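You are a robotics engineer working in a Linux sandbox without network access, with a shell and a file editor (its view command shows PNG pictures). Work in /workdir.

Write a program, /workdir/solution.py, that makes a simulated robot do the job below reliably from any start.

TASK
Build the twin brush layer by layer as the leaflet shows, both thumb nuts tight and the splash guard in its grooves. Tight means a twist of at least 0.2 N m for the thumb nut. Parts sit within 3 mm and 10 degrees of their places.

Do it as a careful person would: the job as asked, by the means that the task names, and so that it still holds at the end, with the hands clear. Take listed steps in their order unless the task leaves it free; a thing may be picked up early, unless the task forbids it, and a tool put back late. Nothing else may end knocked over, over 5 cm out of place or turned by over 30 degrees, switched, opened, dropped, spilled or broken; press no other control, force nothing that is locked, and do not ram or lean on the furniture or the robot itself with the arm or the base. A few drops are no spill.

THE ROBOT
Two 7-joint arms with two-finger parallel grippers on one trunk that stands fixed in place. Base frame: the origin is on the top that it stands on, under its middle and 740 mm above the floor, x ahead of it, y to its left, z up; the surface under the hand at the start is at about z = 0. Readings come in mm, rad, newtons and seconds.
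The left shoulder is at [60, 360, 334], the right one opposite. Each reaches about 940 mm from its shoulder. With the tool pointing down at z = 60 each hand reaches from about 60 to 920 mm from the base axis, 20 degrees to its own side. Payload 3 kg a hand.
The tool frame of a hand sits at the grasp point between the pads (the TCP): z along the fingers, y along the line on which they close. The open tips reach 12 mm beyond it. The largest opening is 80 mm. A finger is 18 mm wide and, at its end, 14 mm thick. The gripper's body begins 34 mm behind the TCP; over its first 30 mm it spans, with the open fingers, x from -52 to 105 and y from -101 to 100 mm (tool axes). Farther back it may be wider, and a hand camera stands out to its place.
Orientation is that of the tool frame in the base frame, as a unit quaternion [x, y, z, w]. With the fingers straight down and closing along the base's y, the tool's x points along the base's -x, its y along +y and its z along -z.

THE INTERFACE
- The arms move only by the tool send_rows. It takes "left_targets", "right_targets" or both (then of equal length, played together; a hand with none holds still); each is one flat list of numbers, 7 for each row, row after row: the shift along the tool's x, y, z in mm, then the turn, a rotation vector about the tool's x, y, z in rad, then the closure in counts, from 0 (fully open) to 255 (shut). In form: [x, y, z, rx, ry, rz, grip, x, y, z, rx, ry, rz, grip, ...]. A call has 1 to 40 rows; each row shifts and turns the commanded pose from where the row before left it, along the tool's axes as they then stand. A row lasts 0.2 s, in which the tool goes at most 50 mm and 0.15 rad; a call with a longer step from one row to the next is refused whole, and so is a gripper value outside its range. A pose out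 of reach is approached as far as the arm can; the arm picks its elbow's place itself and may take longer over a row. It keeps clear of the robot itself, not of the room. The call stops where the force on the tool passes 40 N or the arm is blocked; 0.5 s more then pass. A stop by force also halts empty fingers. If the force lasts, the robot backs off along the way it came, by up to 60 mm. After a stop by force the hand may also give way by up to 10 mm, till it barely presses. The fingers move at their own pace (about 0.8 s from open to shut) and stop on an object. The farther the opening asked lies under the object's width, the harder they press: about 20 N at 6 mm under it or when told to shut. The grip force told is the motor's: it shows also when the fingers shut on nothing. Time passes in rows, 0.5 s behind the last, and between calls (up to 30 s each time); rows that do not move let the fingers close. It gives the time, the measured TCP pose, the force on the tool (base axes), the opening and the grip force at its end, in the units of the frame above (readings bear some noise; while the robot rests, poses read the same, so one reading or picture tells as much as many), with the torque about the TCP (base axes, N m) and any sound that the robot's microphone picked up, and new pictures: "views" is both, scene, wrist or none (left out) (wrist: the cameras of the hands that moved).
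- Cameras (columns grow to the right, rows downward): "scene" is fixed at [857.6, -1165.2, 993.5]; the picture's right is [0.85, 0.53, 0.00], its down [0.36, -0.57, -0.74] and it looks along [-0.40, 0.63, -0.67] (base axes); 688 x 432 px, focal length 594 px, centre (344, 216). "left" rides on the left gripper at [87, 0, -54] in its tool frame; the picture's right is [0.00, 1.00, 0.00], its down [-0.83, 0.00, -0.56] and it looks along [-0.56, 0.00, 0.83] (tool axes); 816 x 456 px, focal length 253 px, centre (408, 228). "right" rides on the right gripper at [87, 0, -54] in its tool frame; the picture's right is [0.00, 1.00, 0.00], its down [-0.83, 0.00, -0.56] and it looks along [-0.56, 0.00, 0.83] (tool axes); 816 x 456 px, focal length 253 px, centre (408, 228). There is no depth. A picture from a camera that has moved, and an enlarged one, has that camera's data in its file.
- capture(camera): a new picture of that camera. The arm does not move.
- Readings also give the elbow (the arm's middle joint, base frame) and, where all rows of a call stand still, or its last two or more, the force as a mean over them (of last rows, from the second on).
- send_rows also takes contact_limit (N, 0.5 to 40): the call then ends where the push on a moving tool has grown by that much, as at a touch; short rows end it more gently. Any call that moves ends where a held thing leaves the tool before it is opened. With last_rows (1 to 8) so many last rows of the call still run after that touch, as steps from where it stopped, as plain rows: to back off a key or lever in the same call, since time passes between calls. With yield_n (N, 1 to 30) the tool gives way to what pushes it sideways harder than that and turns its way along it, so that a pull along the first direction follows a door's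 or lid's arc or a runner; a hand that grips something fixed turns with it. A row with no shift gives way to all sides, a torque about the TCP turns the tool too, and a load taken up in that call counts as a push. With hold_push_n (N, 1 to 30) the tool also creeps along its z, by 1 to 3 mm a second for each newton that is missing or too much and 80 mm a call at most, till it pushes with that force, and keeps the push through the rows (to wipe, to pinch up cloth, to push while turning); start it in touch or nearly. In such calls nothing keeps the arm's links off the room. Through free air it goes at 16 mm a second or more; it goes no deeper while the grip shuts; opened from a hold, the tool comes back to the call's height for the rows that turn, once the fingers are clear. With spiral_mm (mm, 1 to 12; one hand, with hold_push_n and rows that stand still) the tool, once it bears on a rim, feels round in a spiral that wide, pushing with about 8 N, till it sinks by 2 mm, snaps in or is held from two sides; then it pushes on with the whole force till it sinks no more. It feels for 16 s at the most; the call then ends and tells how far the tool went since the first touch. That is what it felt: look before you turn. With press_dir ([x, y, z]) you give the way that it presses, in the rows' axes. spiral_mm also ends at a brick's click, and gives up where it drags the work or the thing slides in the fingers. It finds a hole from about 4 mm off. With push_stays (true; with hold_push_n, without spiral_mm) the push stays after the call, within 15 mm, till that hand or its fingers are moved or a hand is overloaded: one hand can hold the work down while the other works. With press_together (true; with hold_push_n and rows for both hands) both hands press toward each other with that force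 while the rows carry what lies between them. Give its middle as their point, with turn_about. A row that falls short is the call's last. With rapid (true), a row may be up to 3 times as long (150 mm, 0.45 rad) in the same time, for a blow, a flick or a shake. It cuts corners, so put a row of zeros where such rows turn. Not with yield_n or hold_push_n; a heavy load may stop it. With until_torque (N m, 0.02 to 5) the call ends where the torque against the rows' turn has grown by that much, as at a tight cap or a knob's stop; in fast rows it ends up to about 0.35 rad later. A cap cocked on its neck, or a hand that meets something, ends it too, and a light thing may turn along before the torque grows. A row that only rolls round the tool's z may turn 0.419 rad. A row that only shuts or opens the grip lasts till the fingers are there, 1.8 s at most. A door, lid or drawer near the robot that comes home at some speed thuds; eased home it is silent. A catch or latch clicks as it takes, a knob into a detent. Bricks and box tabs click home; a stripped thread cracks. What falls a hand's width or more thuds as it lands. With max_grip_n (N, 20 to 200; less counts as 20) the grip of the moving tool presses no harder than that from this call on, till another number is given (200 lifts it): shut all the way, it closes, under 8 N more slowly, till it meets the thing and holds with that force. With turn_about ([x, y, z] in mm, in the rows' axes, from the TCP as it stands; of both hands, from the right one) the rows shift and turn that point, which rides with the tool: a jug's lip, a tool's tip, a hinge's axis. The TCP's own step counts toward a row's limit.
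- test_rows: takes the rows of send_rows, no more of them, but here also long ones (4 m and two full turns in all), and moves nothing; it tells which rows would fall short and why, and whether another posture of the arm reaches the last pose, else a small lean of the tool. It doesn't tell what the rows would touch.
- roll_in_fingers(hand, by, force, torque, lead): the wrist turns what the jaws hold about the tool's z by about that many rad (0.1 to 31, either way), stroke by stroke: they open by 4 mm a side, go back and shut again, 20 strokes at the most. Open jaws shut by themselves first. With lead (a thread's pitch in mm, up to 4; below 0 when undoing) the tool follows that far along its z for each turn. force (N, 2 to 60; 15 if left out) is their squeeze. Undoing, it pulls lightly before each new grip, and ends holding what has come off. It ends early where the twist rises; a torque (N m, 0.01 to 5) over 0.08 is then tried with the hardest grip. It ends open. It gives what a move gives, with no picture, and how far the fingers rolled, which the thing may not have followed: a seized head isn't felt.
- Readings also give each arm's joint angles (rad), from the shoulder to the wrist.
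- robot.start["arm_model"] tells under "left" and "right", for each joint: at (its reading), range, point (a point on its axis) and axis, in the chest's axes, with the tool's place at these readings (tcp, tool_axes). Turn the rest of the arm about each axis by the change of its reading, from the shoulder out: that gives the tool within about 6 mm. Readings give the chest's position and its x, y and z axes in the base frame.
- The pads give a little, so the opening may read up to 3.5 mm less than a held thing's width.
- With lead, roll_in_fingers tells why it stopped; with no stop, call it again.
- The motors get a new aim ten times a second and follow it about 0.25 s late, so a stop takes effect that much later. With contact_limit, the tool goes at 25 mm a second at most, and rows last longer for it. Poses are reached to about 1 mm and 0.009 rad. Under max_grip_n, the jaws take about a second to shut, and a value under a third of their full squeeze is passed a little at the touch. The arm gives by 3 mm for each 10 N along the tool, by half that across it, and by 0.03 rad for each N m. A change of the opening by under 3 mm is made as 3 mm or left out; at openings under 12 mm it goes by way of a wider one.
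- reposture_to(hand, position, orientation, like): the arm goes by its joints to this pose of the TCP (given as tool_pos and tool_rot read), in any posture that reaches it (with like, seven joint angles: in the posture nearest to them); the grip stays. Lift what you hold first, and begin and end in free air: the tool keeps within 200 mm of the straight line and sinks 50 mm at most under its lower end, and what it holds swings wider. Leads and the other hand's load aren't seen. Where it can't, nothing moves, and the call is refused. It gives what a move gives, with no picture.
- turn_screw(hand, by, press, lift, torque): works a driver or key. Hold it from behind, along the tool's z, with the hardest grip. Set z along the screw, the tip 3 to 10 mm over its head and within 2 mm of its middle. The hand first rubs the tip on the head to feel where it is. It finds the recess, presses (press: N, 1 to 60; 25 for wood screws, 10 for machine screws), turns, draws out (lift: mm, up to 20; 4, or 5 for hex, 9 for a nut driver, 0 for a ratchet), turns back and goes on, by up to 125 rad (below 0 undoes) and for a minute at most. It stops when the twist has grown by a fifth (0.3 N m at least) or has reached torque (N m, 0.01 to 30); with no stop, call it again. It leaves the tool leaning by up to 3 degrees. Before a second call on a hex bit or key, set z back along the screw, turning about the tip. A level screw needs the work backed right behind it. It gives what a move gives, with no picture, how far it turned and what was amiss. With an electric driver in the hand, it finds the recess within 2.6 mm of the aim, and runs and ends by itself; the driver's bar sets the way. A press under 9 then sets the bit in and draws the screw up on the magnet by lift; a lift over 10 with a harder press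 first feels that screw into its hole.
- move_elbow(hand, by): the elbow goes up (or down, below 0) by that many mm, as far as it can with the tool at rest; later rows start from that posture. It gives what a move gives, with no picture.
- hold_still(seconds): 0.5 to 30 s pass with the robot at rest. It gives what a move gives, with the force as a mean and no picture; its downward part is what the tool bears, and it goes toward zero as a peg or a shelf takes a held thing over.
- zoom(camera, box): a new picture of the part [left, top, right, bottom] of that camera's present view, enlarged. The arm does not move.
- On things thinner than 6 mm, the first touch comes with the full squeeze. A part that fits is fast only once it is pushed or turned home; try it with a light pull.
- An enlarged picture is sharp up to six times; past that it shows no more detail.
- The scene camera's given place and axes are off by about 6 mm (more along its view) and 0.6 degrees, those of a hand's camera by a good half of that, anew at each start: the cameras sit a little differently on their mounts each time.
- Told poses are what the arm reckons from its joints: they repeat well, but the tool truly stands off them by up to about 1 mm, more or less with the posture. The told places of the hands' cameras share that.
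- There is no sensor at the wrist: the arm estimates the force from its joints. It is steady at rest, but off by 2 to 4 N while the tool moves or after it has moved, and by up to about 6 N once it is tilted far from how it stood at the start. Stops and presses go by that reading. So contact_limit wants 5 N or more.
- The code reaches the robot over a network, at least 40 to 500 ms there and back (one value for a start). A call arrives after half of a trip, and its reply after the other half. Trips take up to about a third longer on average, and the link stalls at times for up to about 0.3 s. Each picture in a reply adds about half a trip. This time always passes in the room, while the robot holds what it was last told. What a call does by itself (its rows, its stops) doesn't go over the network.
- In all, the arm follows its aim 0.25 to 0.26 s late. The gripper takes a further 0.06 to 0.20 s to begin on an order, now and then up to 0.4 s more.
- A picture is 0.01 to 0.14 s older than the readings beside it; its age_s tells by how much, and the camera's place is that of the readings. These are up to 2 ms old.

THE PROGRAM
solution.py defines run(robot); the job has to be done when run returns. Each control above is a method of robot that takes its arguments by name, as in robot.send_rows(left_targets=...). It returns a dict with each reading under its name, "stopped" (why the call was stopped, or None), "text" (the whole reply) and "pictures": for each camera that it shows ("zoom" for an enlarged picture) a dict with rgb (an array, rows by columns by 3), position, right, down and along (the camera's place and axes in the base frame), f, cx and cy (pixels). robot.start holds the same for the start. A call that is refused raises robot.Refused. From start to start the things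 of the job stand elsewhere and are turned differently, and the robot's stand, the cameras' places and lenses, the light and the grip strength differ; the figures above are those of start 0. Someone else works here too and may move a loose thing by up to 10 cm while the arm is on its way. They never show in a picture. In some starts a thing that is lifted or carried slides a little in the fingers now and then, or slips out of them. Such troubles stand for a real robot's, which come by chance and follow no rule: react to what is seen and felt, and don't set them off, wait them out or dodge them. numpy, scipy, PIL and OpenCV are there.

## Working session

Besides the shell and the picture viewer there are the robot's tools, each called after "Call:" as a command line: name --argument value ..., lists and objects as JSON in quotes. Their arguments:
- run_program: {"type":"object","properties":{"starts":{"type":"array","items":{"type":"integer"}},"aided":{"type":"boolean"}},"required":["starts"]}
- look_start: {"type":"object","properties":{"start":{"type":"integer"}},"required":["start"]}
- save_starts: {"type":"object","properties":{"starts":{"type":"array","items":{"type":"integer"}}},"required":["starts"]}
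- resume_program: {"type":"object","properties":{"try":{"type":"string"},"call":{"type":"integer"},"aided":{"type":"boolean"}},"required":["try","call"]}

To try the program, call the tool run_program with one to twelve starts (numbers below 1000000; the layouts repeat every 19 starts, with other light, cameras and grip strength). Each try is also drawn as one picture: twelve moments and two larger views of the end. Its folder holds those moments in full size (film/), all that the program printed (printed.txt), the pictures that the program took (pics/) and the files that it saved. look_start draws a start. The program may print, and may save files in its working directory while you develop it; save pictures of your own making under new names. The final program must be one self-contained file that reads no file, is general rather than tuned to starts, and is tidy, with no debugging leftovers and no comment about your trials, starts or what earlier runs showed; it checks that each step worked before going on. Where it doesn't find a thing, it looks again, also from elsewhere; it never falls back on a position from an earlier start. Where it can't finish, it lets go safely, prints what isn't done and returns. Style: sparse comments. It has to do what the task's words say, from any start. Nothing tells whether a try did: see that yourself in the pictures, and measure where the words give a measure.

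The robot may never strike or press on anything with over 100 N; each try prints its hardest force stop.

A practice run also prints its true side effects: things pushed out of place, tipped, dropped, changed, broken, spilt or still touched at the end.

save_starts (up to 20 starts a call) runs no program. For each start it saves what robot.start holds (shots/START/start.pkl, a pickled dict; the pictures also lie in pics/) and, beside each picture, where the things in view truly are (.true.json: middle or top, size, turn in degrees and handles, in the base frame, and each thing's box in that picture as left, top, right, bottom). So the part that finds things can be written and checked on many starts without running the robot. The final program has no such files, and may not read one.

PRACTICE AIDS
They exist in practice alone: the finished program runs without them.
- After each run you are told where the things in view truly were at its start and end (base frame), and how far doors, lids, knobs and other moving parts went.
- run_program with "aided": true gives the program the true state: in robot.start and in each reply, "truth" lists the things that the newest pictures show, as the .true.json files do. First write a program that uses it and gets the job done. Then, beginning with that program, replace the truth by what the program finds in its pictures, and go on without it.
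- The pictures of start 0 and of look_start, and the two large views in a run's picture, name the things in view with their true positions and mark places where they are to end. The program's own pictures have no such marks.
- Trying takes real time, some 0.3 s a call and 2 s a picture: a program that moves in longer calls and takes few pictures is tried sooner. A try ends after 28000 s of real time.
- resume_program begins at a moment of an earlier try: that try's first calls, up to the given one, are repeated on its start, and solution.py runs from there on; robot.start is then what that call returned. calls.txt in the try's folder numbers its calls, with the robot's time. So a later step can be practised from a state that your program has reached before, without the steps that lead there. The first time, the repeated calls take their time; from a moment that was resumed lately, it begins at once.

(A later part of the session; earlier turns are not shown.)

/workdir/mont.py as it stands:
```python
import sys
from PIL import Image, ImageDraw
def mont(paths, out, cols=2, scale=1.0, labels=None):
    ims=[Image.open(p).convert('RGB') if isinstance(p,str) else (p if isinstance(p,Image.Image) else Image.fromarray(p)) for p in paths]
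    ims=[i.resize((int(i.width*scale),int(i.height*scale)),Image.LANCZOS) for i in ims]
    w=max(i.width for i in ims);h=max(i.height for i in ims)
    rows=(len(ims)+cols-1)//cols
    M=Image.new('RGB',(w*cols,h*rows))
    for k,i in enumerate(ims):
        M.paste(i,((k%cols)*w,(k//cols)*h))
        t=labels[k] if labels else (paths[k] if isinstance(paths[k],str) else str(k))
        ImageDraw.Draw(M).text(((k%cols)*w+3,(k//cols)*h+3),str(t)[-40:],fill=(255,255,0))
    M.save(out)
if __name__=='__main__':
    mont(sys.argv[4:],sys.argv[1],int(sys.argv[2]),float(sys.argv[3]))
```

Call:
look_start --start 2

```text
time: 0.0
left_tool_pos: [515.2, -12.7, 299.8]
left_tool_rot: [0.0, 1.0, 0.0, 0.0]
left_ft_force: [0.0, 0.0, 0.0]
left_torque: [0.0, 0.0, 0.0]
left_opening: 80.0
left_finger_force: 0.0
left_joint angles: [0.597, 0.15, 0.093, 1.963, -0.016, 1.028, 0.698]
left_elbow: [161.9, 280.9, 634.1]
right_tool_pos: [360.4, -495.1, 316.2]
right_tool_rot: [0.0, 1.0, 0.0, 0.0]
right_ft_force: [0.0, 0.0, 0.0]
right_torque: [0.0, 0.0, 0.0]
right_opening: 80.0
right_finger_force: 0.1
right_joint angles: [-0.492, -0.688, 0.066, 2.745, 0.047, 1.084, -0.463]
right_elbow: [-58.0, -289.7, 629.9]
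chest position: [-0.0, 0.1, 334.1]
chest axes: [[1.0, 0.0, 0.0], [0.0, 1.0, 0.0], [0.0, 0.0, 1.0]]
pictures: runs/002_start2/pics/000_scene.png, runs/002_start2/pics/000_right.png, runs/002_start2/pics/000_left.png
```

```bash
cd /workdir; cat > lib0.py <<'E'
import numpy as np, pickle, time
from scipy.spatial.transform import Rotation as Rot
from PIL import Image
def down(yaw):
    # camera side (tool x) points to base direction yaw (deg)
    a=np.radians(yaw); x=np.array([np.cos(a),np.sin(a),0]); z=np.array([0,0,-1.]); return np.c_[x,np.cross(z,x),z]
class Bot:
    def __init__(s,robot):
        s.r=robot; s.st=robot.start; s.grip={'left':0,'right':0}; s.n=0
    def pose(s,h):
        return np.array(s.st[h+'_tool_pos'],float), Rot.from_quat(s.st[h+'_tool_rot']).as_matrix()
    def go(s,h,p,R=None,grip=None,step=45,astep=0.14,**kw):
        p0,R0=s.pose(h); p=np.array(p,float)
        if R is None: R=R0
        if grip is not None: s.grip[h]=grip
        rv=Rot.from_matrix(R0.T@R).as_rotvec()
        n=int(max(1,np.ceil(np.linalg.norm(p-p0)/step),np.ceil(np.linalg.norm(rv)/astep)))
        rows=[]
        for i in range(n):
            Ri=R0@Rot.from_rotvec(rv*i/n).as_matrix()
            rows+= list(Ri.T@(p-p0)/n)+list(rv/n)+[s.grip[h]]
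        s.st=s.r.send_rows(**{h+'_targets':[float(x) for x in rows]},**kw)
        p1,R1=s.pose(h)
        print('go',h,p.round(1),'->',p1,'aerr',np.degrees(Rot.from_matrix(R1.T@R).magnitude()).round(2),s.st['stopped'],s.st[h+'_joint angles'],s.st[h+'_ft_force'])
        return s.st
    def save(s,pic,name):
        pickle.dump(pic,open(name+'.pkl','wb')); Image.fromarray(pic['rgb']).save(name+'.png')
    def cap(s,h,name):
        r=s.r.capture(camera=h); s.save(r['pictures'][h],name); return r['pictures'][h]
    def zoom(s,h,box,name):
        r=s.r.zoom(camera=h,box=[int(b) for b in box]); p=r['pictures']['zoom']; s.save(p,name); print(name,p['rgb'].shape,p['f'],p['cx'],p['cy'],r['time']); return p
def proj(pic,P):
    d=np.asarray(P,float)-pic['position']; z=d@pic['along']
    return np.stack([pic['cx']+pic['f']*(d@pic['right'])/z,pic['cy']+pic['f']*(d@pic['down'])/z],-1)
E
cat lib0.py > solution.py; cat >> solution.py <<'E'
def run(robot):
    b=Bot(robot)
    b.go('left',[400,300,400])
    print(b.st['text'])
    b.go('right',[420,-260,330],down(225))
    print(b.st['text'])
    p=b.cap('right','a0')
    print(b.st['text'])
    b.zoom('right',[250,0,560,200],'a1')
    # tilt to look at the leaflet
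    R=down(225)@Rot.from_rotvec([0,-0.35,0]).as_matrix()
    b.go('right',[440,-240,300],R)
    p=b.cap('right','a2')
    b.zoom('right',[204,30,612,258],'a3')
    b.go('right',[400,-280,200],down(225))
    p=b.cap('right','a4')
    b.zoom('right',[308,30,508,200],'a5')
    r=robot.capture(camera='scene'); b.save(r['pictures']['scene'],'s0')
    print(r['text'])
E
```

```text
(no output)
```

Call:
run_program --starts '[2]'

```text
start 2: the program crashed; ended at 4 s after 4 calls; force stops 0; side effects: none; picture: runs/003_start2/film.png
truly, at the start (base frame, mm): blue brush ring middle [190.0, -160.0, 16.0], turned -111.0 degrees; spacer middle [596.0, -405.0, 16.0], turned -45.0 degrees; yellow brush ring middle [477.0, -407.0, 16.0], turned -34.0 degrees; spacer middle [525.0, -181.0, 16.0], turned -103.0 degrees; blue brush ring middle [463.0, -115.0, 16.0], turned -118.0 degrees; spacer middle [612.0, -243.0, 16.0], turned -39.0 degrees; yellow brush ring middle [550.0, -349.0, 16.0], turned -162.0 degrees; spacer middle [315.0, 95.0, 16.0], turned -20.0 degrees; blue brush ring middle [221.0, -353.0, 7.0], turned -112.0 degrees; spacer middle [633.0, -322.0, 16.0], turned 23.0 degrees; yellow brush ring middle [425.0, -468.0, 15.0], turned -140.0 degrees; spacer middle [40.0, -208.0, 7.0], turned -115.0 degrees; blue brush ring middle [257.0, -95.0, 16.0], turned -166.0 degrees; spacer middle [660.0, -604.0, 16.0], turned -58.0 degrees; bridge bar middle [357.0, -322.0, 21.0], turned -45.0 degrees; splash guard middle [283.0, 35.0, 59.0], turned -45.0 degrees
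truly, at the end (base frame, mm): blue brush ring middle [190.0, -160.0, 16.0], turned -111.0 degrees; spacer middle [596.0, -405.0, 16.0], turned -45.0 degrees; yellow brush ring middle [477.0, -407.0, 16.0], turned -34.0 degrees; spacer middle [525.0, -181.0, 16.0], turned -103.0 degrees; blue brush ring middle [463.0, -115.0, 16.0], turned -118.0 degrees; spacer middle [612.0, -243.0, 16.0], turned -39.0 degrees; yellow brush ring middle [550.0, -349.0, 16.0], turned -162.0 degrees; spacer middle [315.0, 95.0, 16.0], turned -20.0 degrees; spacer middle [633.0, -322.0, 16.0], turned 23.0 degrees; yellow brush ring middle [425.0, -468.0, 15.0], turned -140.0 degrees; spacer middle [40.0, -208.0, 7.0], turned -115.0 degrees; blue brush ring middle [257.0, -95.0, 16.0], turned -166.0 degrees; spacer middle [660.0, -604.0, 16.0], turned -58.0 degrees; bridge bar middle [357.0, -322.0, 21.0], turned -45.0 degrees; splash guard middle [283.0, 35.0, 59.0], turned -45.0 degrees; thumb nut middle [185.0, 76.0, 18.0], turned -140.0 degrees
, 0.1, 334.1]
chest axes: [[1.0, 0.0001, 0.0], [-0.0001, 1.0, 0.0], [0.0, 0.0, 1.0]]
go right [ 420. -260.  330.] -> [ 419.  -259.5  329.8] aerr 0.45 None [-0.061, -0.565, 0.311, 2.601, 0.183, 1.094, -0.672] [1.0, 0.3, -1.8]
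time: 4.0
left_tool_pos: [399.6, 300.1, 399.4]
left_tool_rot: [0.0, 1.0, 0.0, 0.0]
left_ft_force: [-0.7, 0.3, -0.1]
left_torque: [-0.01, -0.09, -0.02]
left_opening: 80.0
left_finger_force: 0.1
left_joint angles: [0.379, -0.693, -0.166, 2.525, -0.11, 1.302, 0.279]
left_elbow: [-63.9, 424.0, 629.0]
right_tool_pos: [419.0, -259.5, 329.8]
right_tool_rot: [-0.385, 0.923, 0.0, -0.003]
right_ft_force: [1.0, 0.3, -1.8]
right_torque: [0.2, -0.08, -0.01]
right_opening: 80.0
right_finger_force: 0.2
right_joint angles: [-0.061, -0.565, 0.311, 2.601, 0.183, 1.094, -0.672]
right_elbow: [-40.9, -328.0, 643.2]
right joints allow a turn about the tool's z of: [3.491, -4.014]
chest position: [-0.0, 0.1, 334.1]
chest axes: [[1.0, 0.0, 0.0], [0.0, 1.0, 0.0], [0.0, 0.0, 1.0]]
time: 4.0
left_tool_pos: [399.6, 300.1, 399.4]
left_tool_rot: [0.0, 1.0, 0.0, 0.0]
left_ft_force: [-0.7, 0.3, -0.1]
left_torque: [-0.01, -0.09, -0.02]
left_opening: 80.0
left_finger_force: 0.1
left_joint angles: [0.379, -0.693, -0.166, 2.525, -0.11, 1.302, 0.279]
left_elbow: [-63.9, 424.0, 629.0]
right_tool_pos: [419.0, -259.5, 329.8]
right_tool_rot: [-0.385, 0.923, 0.0, -0.003]
right_ft_force: [1.0, 0.3, -1.8]
right_torque: [0.2, -0.08, -0.01]
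right_opening: 80.0
right_finger_force: 0.2
right_joint angles: [-0.061, -0.565, 0.311, 2.601, 0.183, 1.094, -0.672]
right_elbow: [-40.9, -328.0, 643.2]
right joints allow a turn about the tool's z of: [3.491, -4.014]
chest position: [-0.0, 0.1, 334.1]
chest axes: [[1.0, 0.0, 0.0], [0.0, 1.0, 0.0], [0.0, 0.0, 1.0]]
Traceback (most recent call last):
  File "solution.py", line 43, in run
    b.zoom('right',[250,0,560,200],'a1')
    ~~~~~~^^^^^^^^^^^^^^^^^^^^^^^^^^^^^^
  File "solution.py", line 31, in zoom
    r=s.r.zoom(camera=h,box=[int(b) for b in box]); p=r['pictures']['zoom']; s.save(p,name); print(name,p['rgb'].shape,p['f'],p['cx'],p['cy'],r['time']); return p
                                                                                                                                              ~^^^^^^^^
KeyError: 'time'
```

```bash
cd /workdir; sed -i "s/,r\['time'\])/,r['text'])/" lib0.py solution.py; sed -i "/print(b.st\['text'\])/d" solution.py; ls -R runs/003_start2; cat runs/003_start2/calls.txt
```

```text
runs/003_start2:
a0.pkl
a0.png
a1.pkl
a1.png
calls.txt
film
film.png
pics
printed.txt
solution.py

runs/003_start2/film:
00_0s.png
01_0s.png
02_0s.png
03_0s.png
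04_0s.png
05_0s.png
06_4s.png
07_4s.png
08_4s.png
09_4s.png
10_4s.png
11_4s.png

runs/003_start2/pics:
000_left.json
000_left.png
000_right.json
000_right.png
000_scene.json
000_scene.png
003_right.json
003_right.png
004_zoom.json
004_zoom.png
1 2.2 s send_rows
2 4.0 s send_rows
3 4.0 s capture
4 4.4 s zoom
```

Call:
run_program --starts '[2]' --aided true

```text
start 2: the program ran to its end; ended at 9 s after 11 calls; force stops 0; side effects: none; picture: runs/004_start2/film.png
truly, at the start (base frame, mm): blue brush ring middle [190.0, -160.0, 16.0], turned -111.0 degrees; spacer middle [596.0, -405.0, 16.0], turned -45.0 degrees; yellow brush ring middle [477.0, -407.0, 16.0], turned -34.0 degrees; spacer middle [525.0, -181.0, 16.0], turned -103.0 degrees; blue brush ring middle [463.0, -115.0, 16.0], turned -118.0 degrees; spacer middle [612.0, -243.0, 16.0], turned -39.0 degrees; yellow brush ring middle [550.0, -349.0, 16.0], turned -162.0 degrees; spacer middle [315.0, 95.0, 16.0], turned -20.0 degrees; blue brush ring middle [221.0, -353.0, 7.0], turned -112.0 degrees; spacer middle [633.0, -322.0, 16.0], turned 23.0 degrees; yellow brush ring middle [425.0, -468.0, 15.0], turned -140.0 degrees; spacer middle [40.0, -208.0, 7.0], turned -115.0 degrees; blue brush ring middle [257.0, -95.0, 16.0], turned -166.0 degrees; spacer middle [660.0, -604.0, 16.0], turned -58.0 degrees; bridge bar middle [357.0, -322.0, 21.0], turned -45.0 degrees; splash guard middle [283.0, 35.0, 59.0], turned -45.0 degrees
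truly, at the end (base frame, mm): blue brush ring middle [190.0, -160.0, 16.0], turned -111.0 degrees; spacer middle [596.0, -405.0, 16.0], turned -45.0 degrees; yellow brush ring middle [477.0, -407.0, 16.0], turned -34.0 degrees; spacer middle [525.0, -181.0, 16.0], turned -103.0 degrees; blue brush ring middle [463.0, -115.0, 16.0], turned -118.0 degrees; spacer middle [612.0, -243.0, 16.0], turned -39.0 degrees; yellow brush ring middle [550.0, -349.0, 16.0], turned -162.0 degrees; spacer middle [315.0, 95.0, 16.0], turned -20.0 degrees; blue brush ring middle [221.0, -353.0, 7.0], turned -112.0 degrees; spacer middle [633.0, -322.0, 16.0], turned 23.0 degrees; yellow brush ring middle [425.0, -468.0, 15.0], turned -140.0 degrees; spacer middle [40.0, -208.0, 7.0], turned -115.0 degrees; blue brush ring middle [257.0, -95.0, 16.0], turned -166.0 degrees; spacer middle [660.0, -604.0, 16.0], turned -58.0 degrees; bridge bar middle [357.0, -322.0, 21.0], turned -45.0 degrees; splash guard middle [283.0, 35.0, 59.0], turned -45.0 degrees
go left [400. 300. 400.] -> [399.4 300.2 399. ] aerr 0.28 None [0.38, -0.695, -0.169, 2.529, -0.108, 1.299, 0.278] [-0.9, 0.0, -0.6]
go right [ 420. -260.  330.] -> [ 419.2 -260.3  329.5] aerr 0.35 None [-0.065, -0.564, 0.311, 2.602, 0.185, 1.094, -0.668] [1.2, 0.3, -1.3]
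a1 (456, 816, 3) 577.4 414.8 519.8 2.28 times; it has an f, cx and cy of its own
go right [ 440. -240.  300.] -> [ 440.7 -240.3  300.7] aerr 0.52 None [0.082, -0.569, 0.199, 2.791, 0.478, 0.649, -0.867] [1.1, 0.3, 0.1]
a3 (456, 816, 3) 506.5 408.0 396.0 2.00 times; it has an f, cx and cy of its own
go right [ 400. -280.  200.] -> [ 399.  -279.7  199.5] aerr 0.12 None [-0.07, -0.4, 0.342, 2.855, 0.206, 0.677, -0.7] [0.9, 0.7, -0.7]
a5 (456, 816, 3) 679.3 408.0 531.1 2.68 times; it has an f, cx and cy of its own
taken
```

```bash
cd /workdir/runs/004_start2; python3 ../../mont.py ../../v/a.png 2 1 a0.png a1.png a2.png a3.png a4.png a5.png
```

```text
(no output)
```

View /workdir/v/a.png

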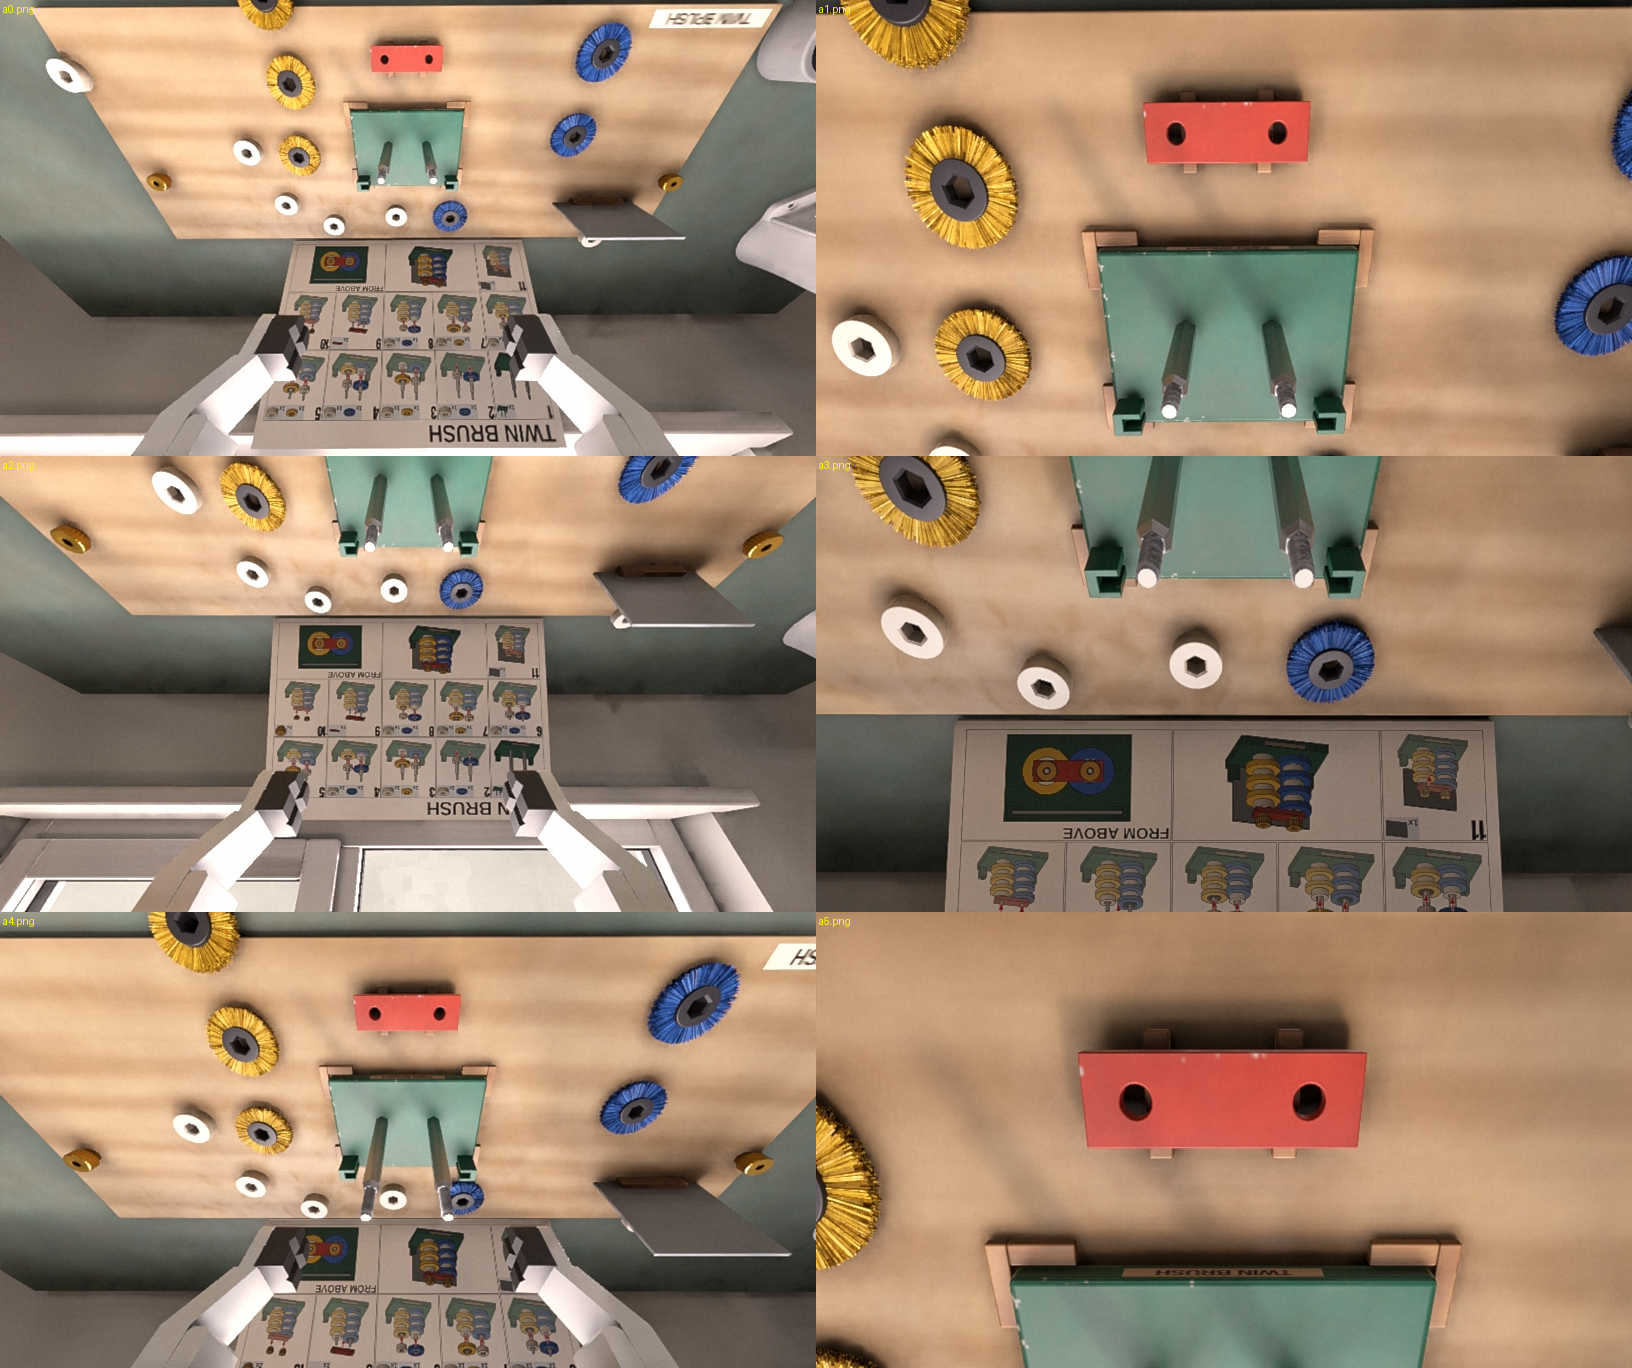

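```bash
cd /workdir; cat >> lib0.py <<'E'
def zoomat(b,h,pic,P,half,name):
    c=proj(pic,P); d=(np.asarray(P)-pic['position'])@pic['along']; hh=max(38,half*pic['f']/d); w=hh*816/456
    l=np.clip(c[0]-w,0,816-2*w); t=np.clip(c[1]-hh,0,456-2*hh)
    return b.zoom(h,[l,t,l+2*w,t+2*hh],name)
E
cat lib0.py > solution.py; cat >> solution.py <<'E'
def run(robot):
    b=Bot(robot)
    b.go('left',[400,300,400])
    R=down(225)@Rot.from_rotvec([0,-0.5,0]).as_matrix()
    b.go('right',[470,-210,290],R)
    p=b.cap('right','a2')
    b.zoom('right',[250,130,570,340],'l0')
    k=0
    for y in (120,190,260):
        for x in (240,350,460):
            b.zoom('right',[x,y,x+150,y+84],'l%d%d'%(y,x))
    B=np.array([440,-238,60])
    for i,(yaw,z,back) in enumerate([(225,220,0),(225,200,60),(135,200,60),(315,200,60),(180,250,-60)]):
        x=np.array([np.cos(np.radians(yaw)),np.sin(np.radians(yaw)),0])
        b.go('right',B*[1,1,0]+[0,0,z]+x*back,down(yaw))
        p=b.cap('right','b%d'%i)
        zoomat(b,'right',p,B,80,'bz%d'%i)
        zoomat(b,'right',p,B+[0,0,60],25,'bzz%d'%i)
    G=np.array([283,35,50])
    for i,(yaw,z,back) in enumerate([(225,200,60),(180,200,60),(280,200,60)]):
        x=np.array([np.cos(np.radians(yaw)),np.sin(np.radians(yaw)),0])
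        b.go('right',G*[1,1,0]+[0,0,z]+x*back,down(yaw))
        p=b.cap('right','g%d'%i)
        zoomat(b,'right',p,G,70,'gz%d'%i)
        zoomat(b,'right',p,[185,76,18],20,'nz%d'%i)
        print([ (t['name'],t['centre'],t['size'],t['yaw']) for t in b.st.get('truth',[]) if t['name'][0] not in 'ys'])
E
```

```text
(no output)
```

Call:
run_program --starts '[2]' --aided true

```text
start 2: the program ran to its end; ended at 38 s after 45 calls; force stops 0; side effects: none; picture: runs/005_start2/film.png
truly, at the start (base frame, mm): blue brush ring middle [190.0, -160.0, 16.0], turned -111.0 degrees; spacer middle [596.0, -405.0, 16.0], turned -45.0 degrees; yellow brush ring middle [477.0, -407.0, 16.0], turned -34.0 degrees; spacer middle [525.0, -181.0, 16.0], turned -103.0 degrees; blue brush ring middle [463.0, -115.0, 16.0], turned -118.0 degrees; spacer middle [612.0, -243.0, 16.0], turned -39.0 degrees; yellow brush ring middle [550.0, -349.0, 16.0], turned -162.0 degrees; spacer middle [315.0, 95.0, 16.0], turned -20.0 degrees; blue brush ring middle [221.0, -353.0, 7.0], turned -112.0 degrees; spacer middle [633.0, -322.0, 16.0], turned 23.0 degrees; yellow brush ring middle [425.0, -468.0, 15.0], turned -140.0 degrees; spacer middle [40.0, -208.0, 7.0], turned -115.0 degrees; blue brush ring middle [257.0, -95.0, 16.0], turned -166.0 degrees; spacer middle [660.0, -604.0, 16.0], turned -58.0 degrees; bridge bar middle [357.0, -322.0, 21.0], turned -45.0 degrees; splash guard middle [283.0, 35.0, 59.0], turned -45.0 degrees
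truly, at the end (base frame, mm): blue brush ring middle [190.0, -160.0, 16.0], turned -111.0 degrees; spacer middle [596.0, -405.0, 16.0], turned -45.0 degrees; yellow brush ring middle [477.0, -407.0, 16.0], turned -34.0 degrees; spacer middle [525.0, -181.0, 16.0], turned -103.0 degrees; blue brush ring middle [463.0, -115.0, 16.0], turned -118.0 degrees; spacer middle [612.0, -243.0, 16.0], turned -39.0 degrees; yellow brush ring middle [550.0, -349.0, 16.0], turned -162.0 degrees; spacer middle [315.0, 95.0, 16.0], turned -20.0 degrees; blue brush ring middle [221.0, -353.0, 7.0], turned -112.0 degrees; spacer middle [633.0, -322.0, 16.0], turned 23.0 degrees; yellow brush ring middle [425.0, -468.0, 15.0], turned -140.0 degrees; spacer middle [40.0, -208.0, 7.0], turned -115.0 degrees; blue brush ring middle [257.0, -95.0, 16.0], turned -166.0 degrees; spacer middle [660.0, -604.0, 16.0], turned -58.0 degrees; bridge bar middle [357.0, -322.0, 21.0], turned -45.0 degrees; splash guard middle [283.0, 35.0, 59.0], turned -45.0 degrees
 [-1.127, -1.201, 1.391, 2.574, 1.218, 1.358, 2.073] [0.2, 1.4, -1.4]
bz3 (456, 816, 3) 597.3 441.0 330.6 2.36 times; it has an f, cx and cy of its own
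bzz3 (456, 816, 3) 1461.8 514.8 242.4 5.77 times; it has an f, cx and cy of its own
go right [ 500. -238.  250.] -> [ 500.2 -237.7  251.3] aerr 0.11 None [-1.124, -0.716, 1.328, 2.423, 0.803, 1.087, -0.319] [0.9, 0.3, -1.2]
bz4 (456, 816, 3) 620.6 406.8 558.7 2.45 times; it has an f, cx and cy of its own
bzz4 (456, 816, 3) 1519.5 402.0 978.0 6.00 times; it has an f, cx and cy of its own
go right [240.6  -7.4 200. ] -> [240.1  -7.4 199.5] aerr 0.26 None [-0.211, -0.906, 1.353, 2.625, 1.033, 1.101, -0.424] [1.1, 0.3, -0.8]
gz0 (456, 816, 3) 813.3 406.4 202.3 3.21 times; it has an f, cx and cy of its own
nz0 (456, 816, 3) 1519.5 -180.0 486.0 6.00 times; it has an f, cx and cy of its own
[('blue brush ring', [190.0, -160.0, 16.0], [57.0, 58.0, 14.0], -111.0), ('blue brush ring', [463.0, -115.0, 16.0], [57.0, 58.0, 14.0], -118.0), ('blue brush ring', [221.0, -353.0, 7.0], [57.0, 58.0, 14.0], -112.0), ('blue brush ring', [257.0, -95.0, 16.0], [57.0, 58.0, 14.0], -166.0), ('bridge bar', [357.0, -322.0, 21.0], [84.0, 26.0, 9.0], -45.0)]
go right [223.  35. 200.] -> [224.1  34.9 199.6] aerr 0.6 None [-0.244, -0.906, 1.426, 2.531, 1.052, 1.108, 0.445] [0.9, -1.1, -0.5]
gz1 (456, 816, 3) 813.3 408.0 211.9 3.21 times; it has an f, cx and cy of its own
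nz1 (456, 816, 3) 1519.5 126.0 876.0 6.00 times; it has an f, cx and cy of its own
[('blue brush ring', [190.0, -160.0, 16.0], [57.0, 58.0, 14.0], -111.0), ('blue brush ring', [463.0, -115.0, 16.0], [57.0, 58.0, 14.0], -118.0), ('blue brush ring', [221.0, -353.0, 7.0], [57.0, 58.0, 14.0], -112.0), ('blue brush ring', [257.0, -95.0, 16.0], [57.0, 58.0, 14.0], -166.0), ('bridge bar', [357.0, -322.0, 21.0], [84.0, 26.0, 9.0], -45.0)]
go right [293.4 -24.1 200. ] -> [293.  -23.8 199.6] aerr 0.76 None [-0.222, -0.511, 1.241, 2.63, 0.686, 0.826, -1.293] [-0.8, 1.6, -1.5]
gz2 (456, 816, 3) 816.8 416.1 203.8 3.22 times; it has an f, cx and cy of its own
nz2 (456, 816, 3) 1519.5 -12.0 48.0 6.00 times; it has an f, cx and cy of its own
[('blue brush ring', [190.0, -160.0, 16.0], [57.0, 58.0, 14.0], -111.0), ('blue brush ring', [463.0, -115.0, 16.0], [57.0, 58.0, 14.0], -118.0), ('blue brush ring', [221.0, -353.0, 7.0], [57.0, 58.0, 14.0], -112.0), ('blue brush ring', [257.0, -95.0, 16.0], [57.0, 58.0, 14.0], -166.0), ('bridge bar', [357.0, -322.0, 21.0], [84.0, 26.0, 9.0], -45.0)]
```

```bash
cd /workdir/runs/005_start2; grep '^go' printed.txt; python3 - <<'E'
import sys; sys.path.insert(0,'/workdir')
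from mont import mont
from PIL import Image, ImageOps
ims=[ImageOps.autocontrast(Image.open('l%d%d.png'%(y,x)).rotate(180)) for y in (260,190,120) for x in (460,350,240)]
mont(ims,'/workdir/v/a.png',3,0.82)
E
```

```text
go left [400. 300. 400.] -> [399.1 300.4 399.6] aerr 0.28 None [0.382, -0.696, -0.169, 2.529, -0.108, 1.3, 0.278] [-0.7, -0.1, -0.3]
go right [ 470. -210.  290.] -> [ 469.2 -210.2  290.3] aerr 0.37 None [0.25, -0.436, 0.113, 2.772, 0.63, 0.415, -0.953] [0.4, 0.7, -1.5]
go right [ 440. -238.  220.] -> [ 440.3 -237.3  219.3] aerr 0.27 None [0.002, -0.279, 0.323, 2.686, 0.138, 0.724, -0.578] [0.8, -0.2, -0.5]
go right [ 397.6 -280.4  200. ] -> [ 397.  -280.4  199.8] aerr 0.49 None [0.005, -0.401, 0.257, 2.866, 0.171, 0.668, -0.679] [1.2, -0.3, -0.7]
go right [ 397.6 -195.6  200. ] -> [ 397.8 -195.3  199.6] aerr 0.46 None [-0.204, -0.368, 0.714, 2.761, 0.367, 0.703, 0.979] [0.6, -1.0, -1.1]
go right [ 482.4 -280.4  200. ] -> [ 447.7 -245.5  199.2] aerr 74.44 None [-1.127, -1.201, 1.391, 2.574, 1.218, 1.358, 2.073] [0.2, 1.4, -1.4]
go right [ 500. -238.  250.] -> [ 500.2 -237.7  251.3] aerr 0.11 None [-1.124, -0.716, 1.328, 2.423, 0.803, 1.087, -0.319] [0.9, 0.3, -1.2]
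go right [240.6  -7.4 200. ] -> [240.1  -7.4 199.5] aerr 0.26 None [-0.211, -0.906, 1.353, 2.625, 1.033, 1.101, -0.424] [1.1, 0.3, -0.8]
go right [223.  35. 200.] -> [224.1  34.9 199.6] aerr 0.6 None [-0.244, -0.906, 1.426, 2.531, 1.052, 1.108, 0.445] [0.9, -1.1, -0.5]
go right [293.4 -24.1 200. ] -> [293.  -23.8 199.6] aerr 0.76 None [-0.222, -0.511, 1.241, 2.63, 0.686, 0.826, -1.293] [-0.8, 1.6, -1.5]
```

View /workdir/v/a.png

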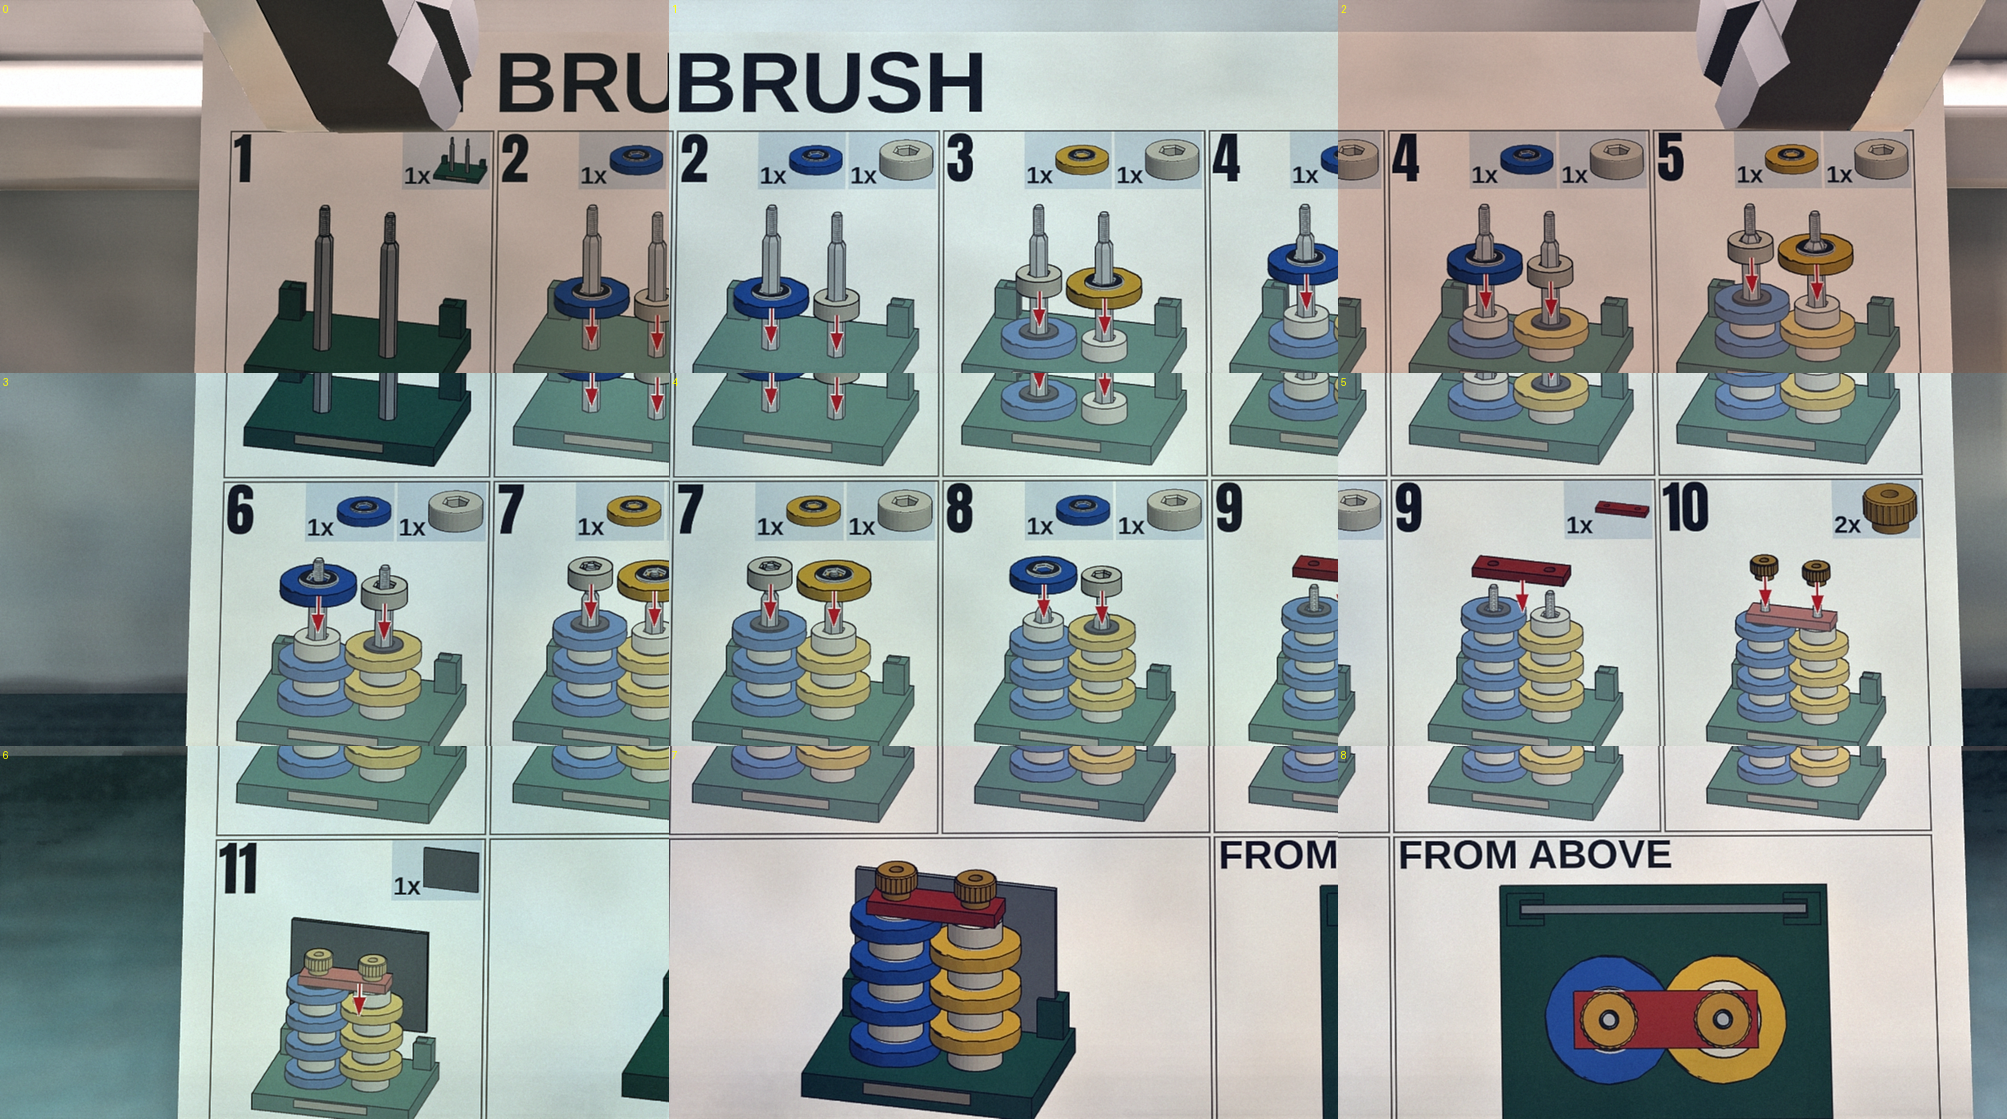

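```bash
cd /workdir/runs/005_start2; python3 ../../mont.py ../../v/a.png 2 1 bz0.png bzz0.png bz1.png bzz1.png bz2.png bzz2.png;  python3 ../../mont.py ../../v/b.png 2 1 gz0.png nz0.png gz1.png nz1.png gz2.png nz2.png
```

```text
(no output)
```

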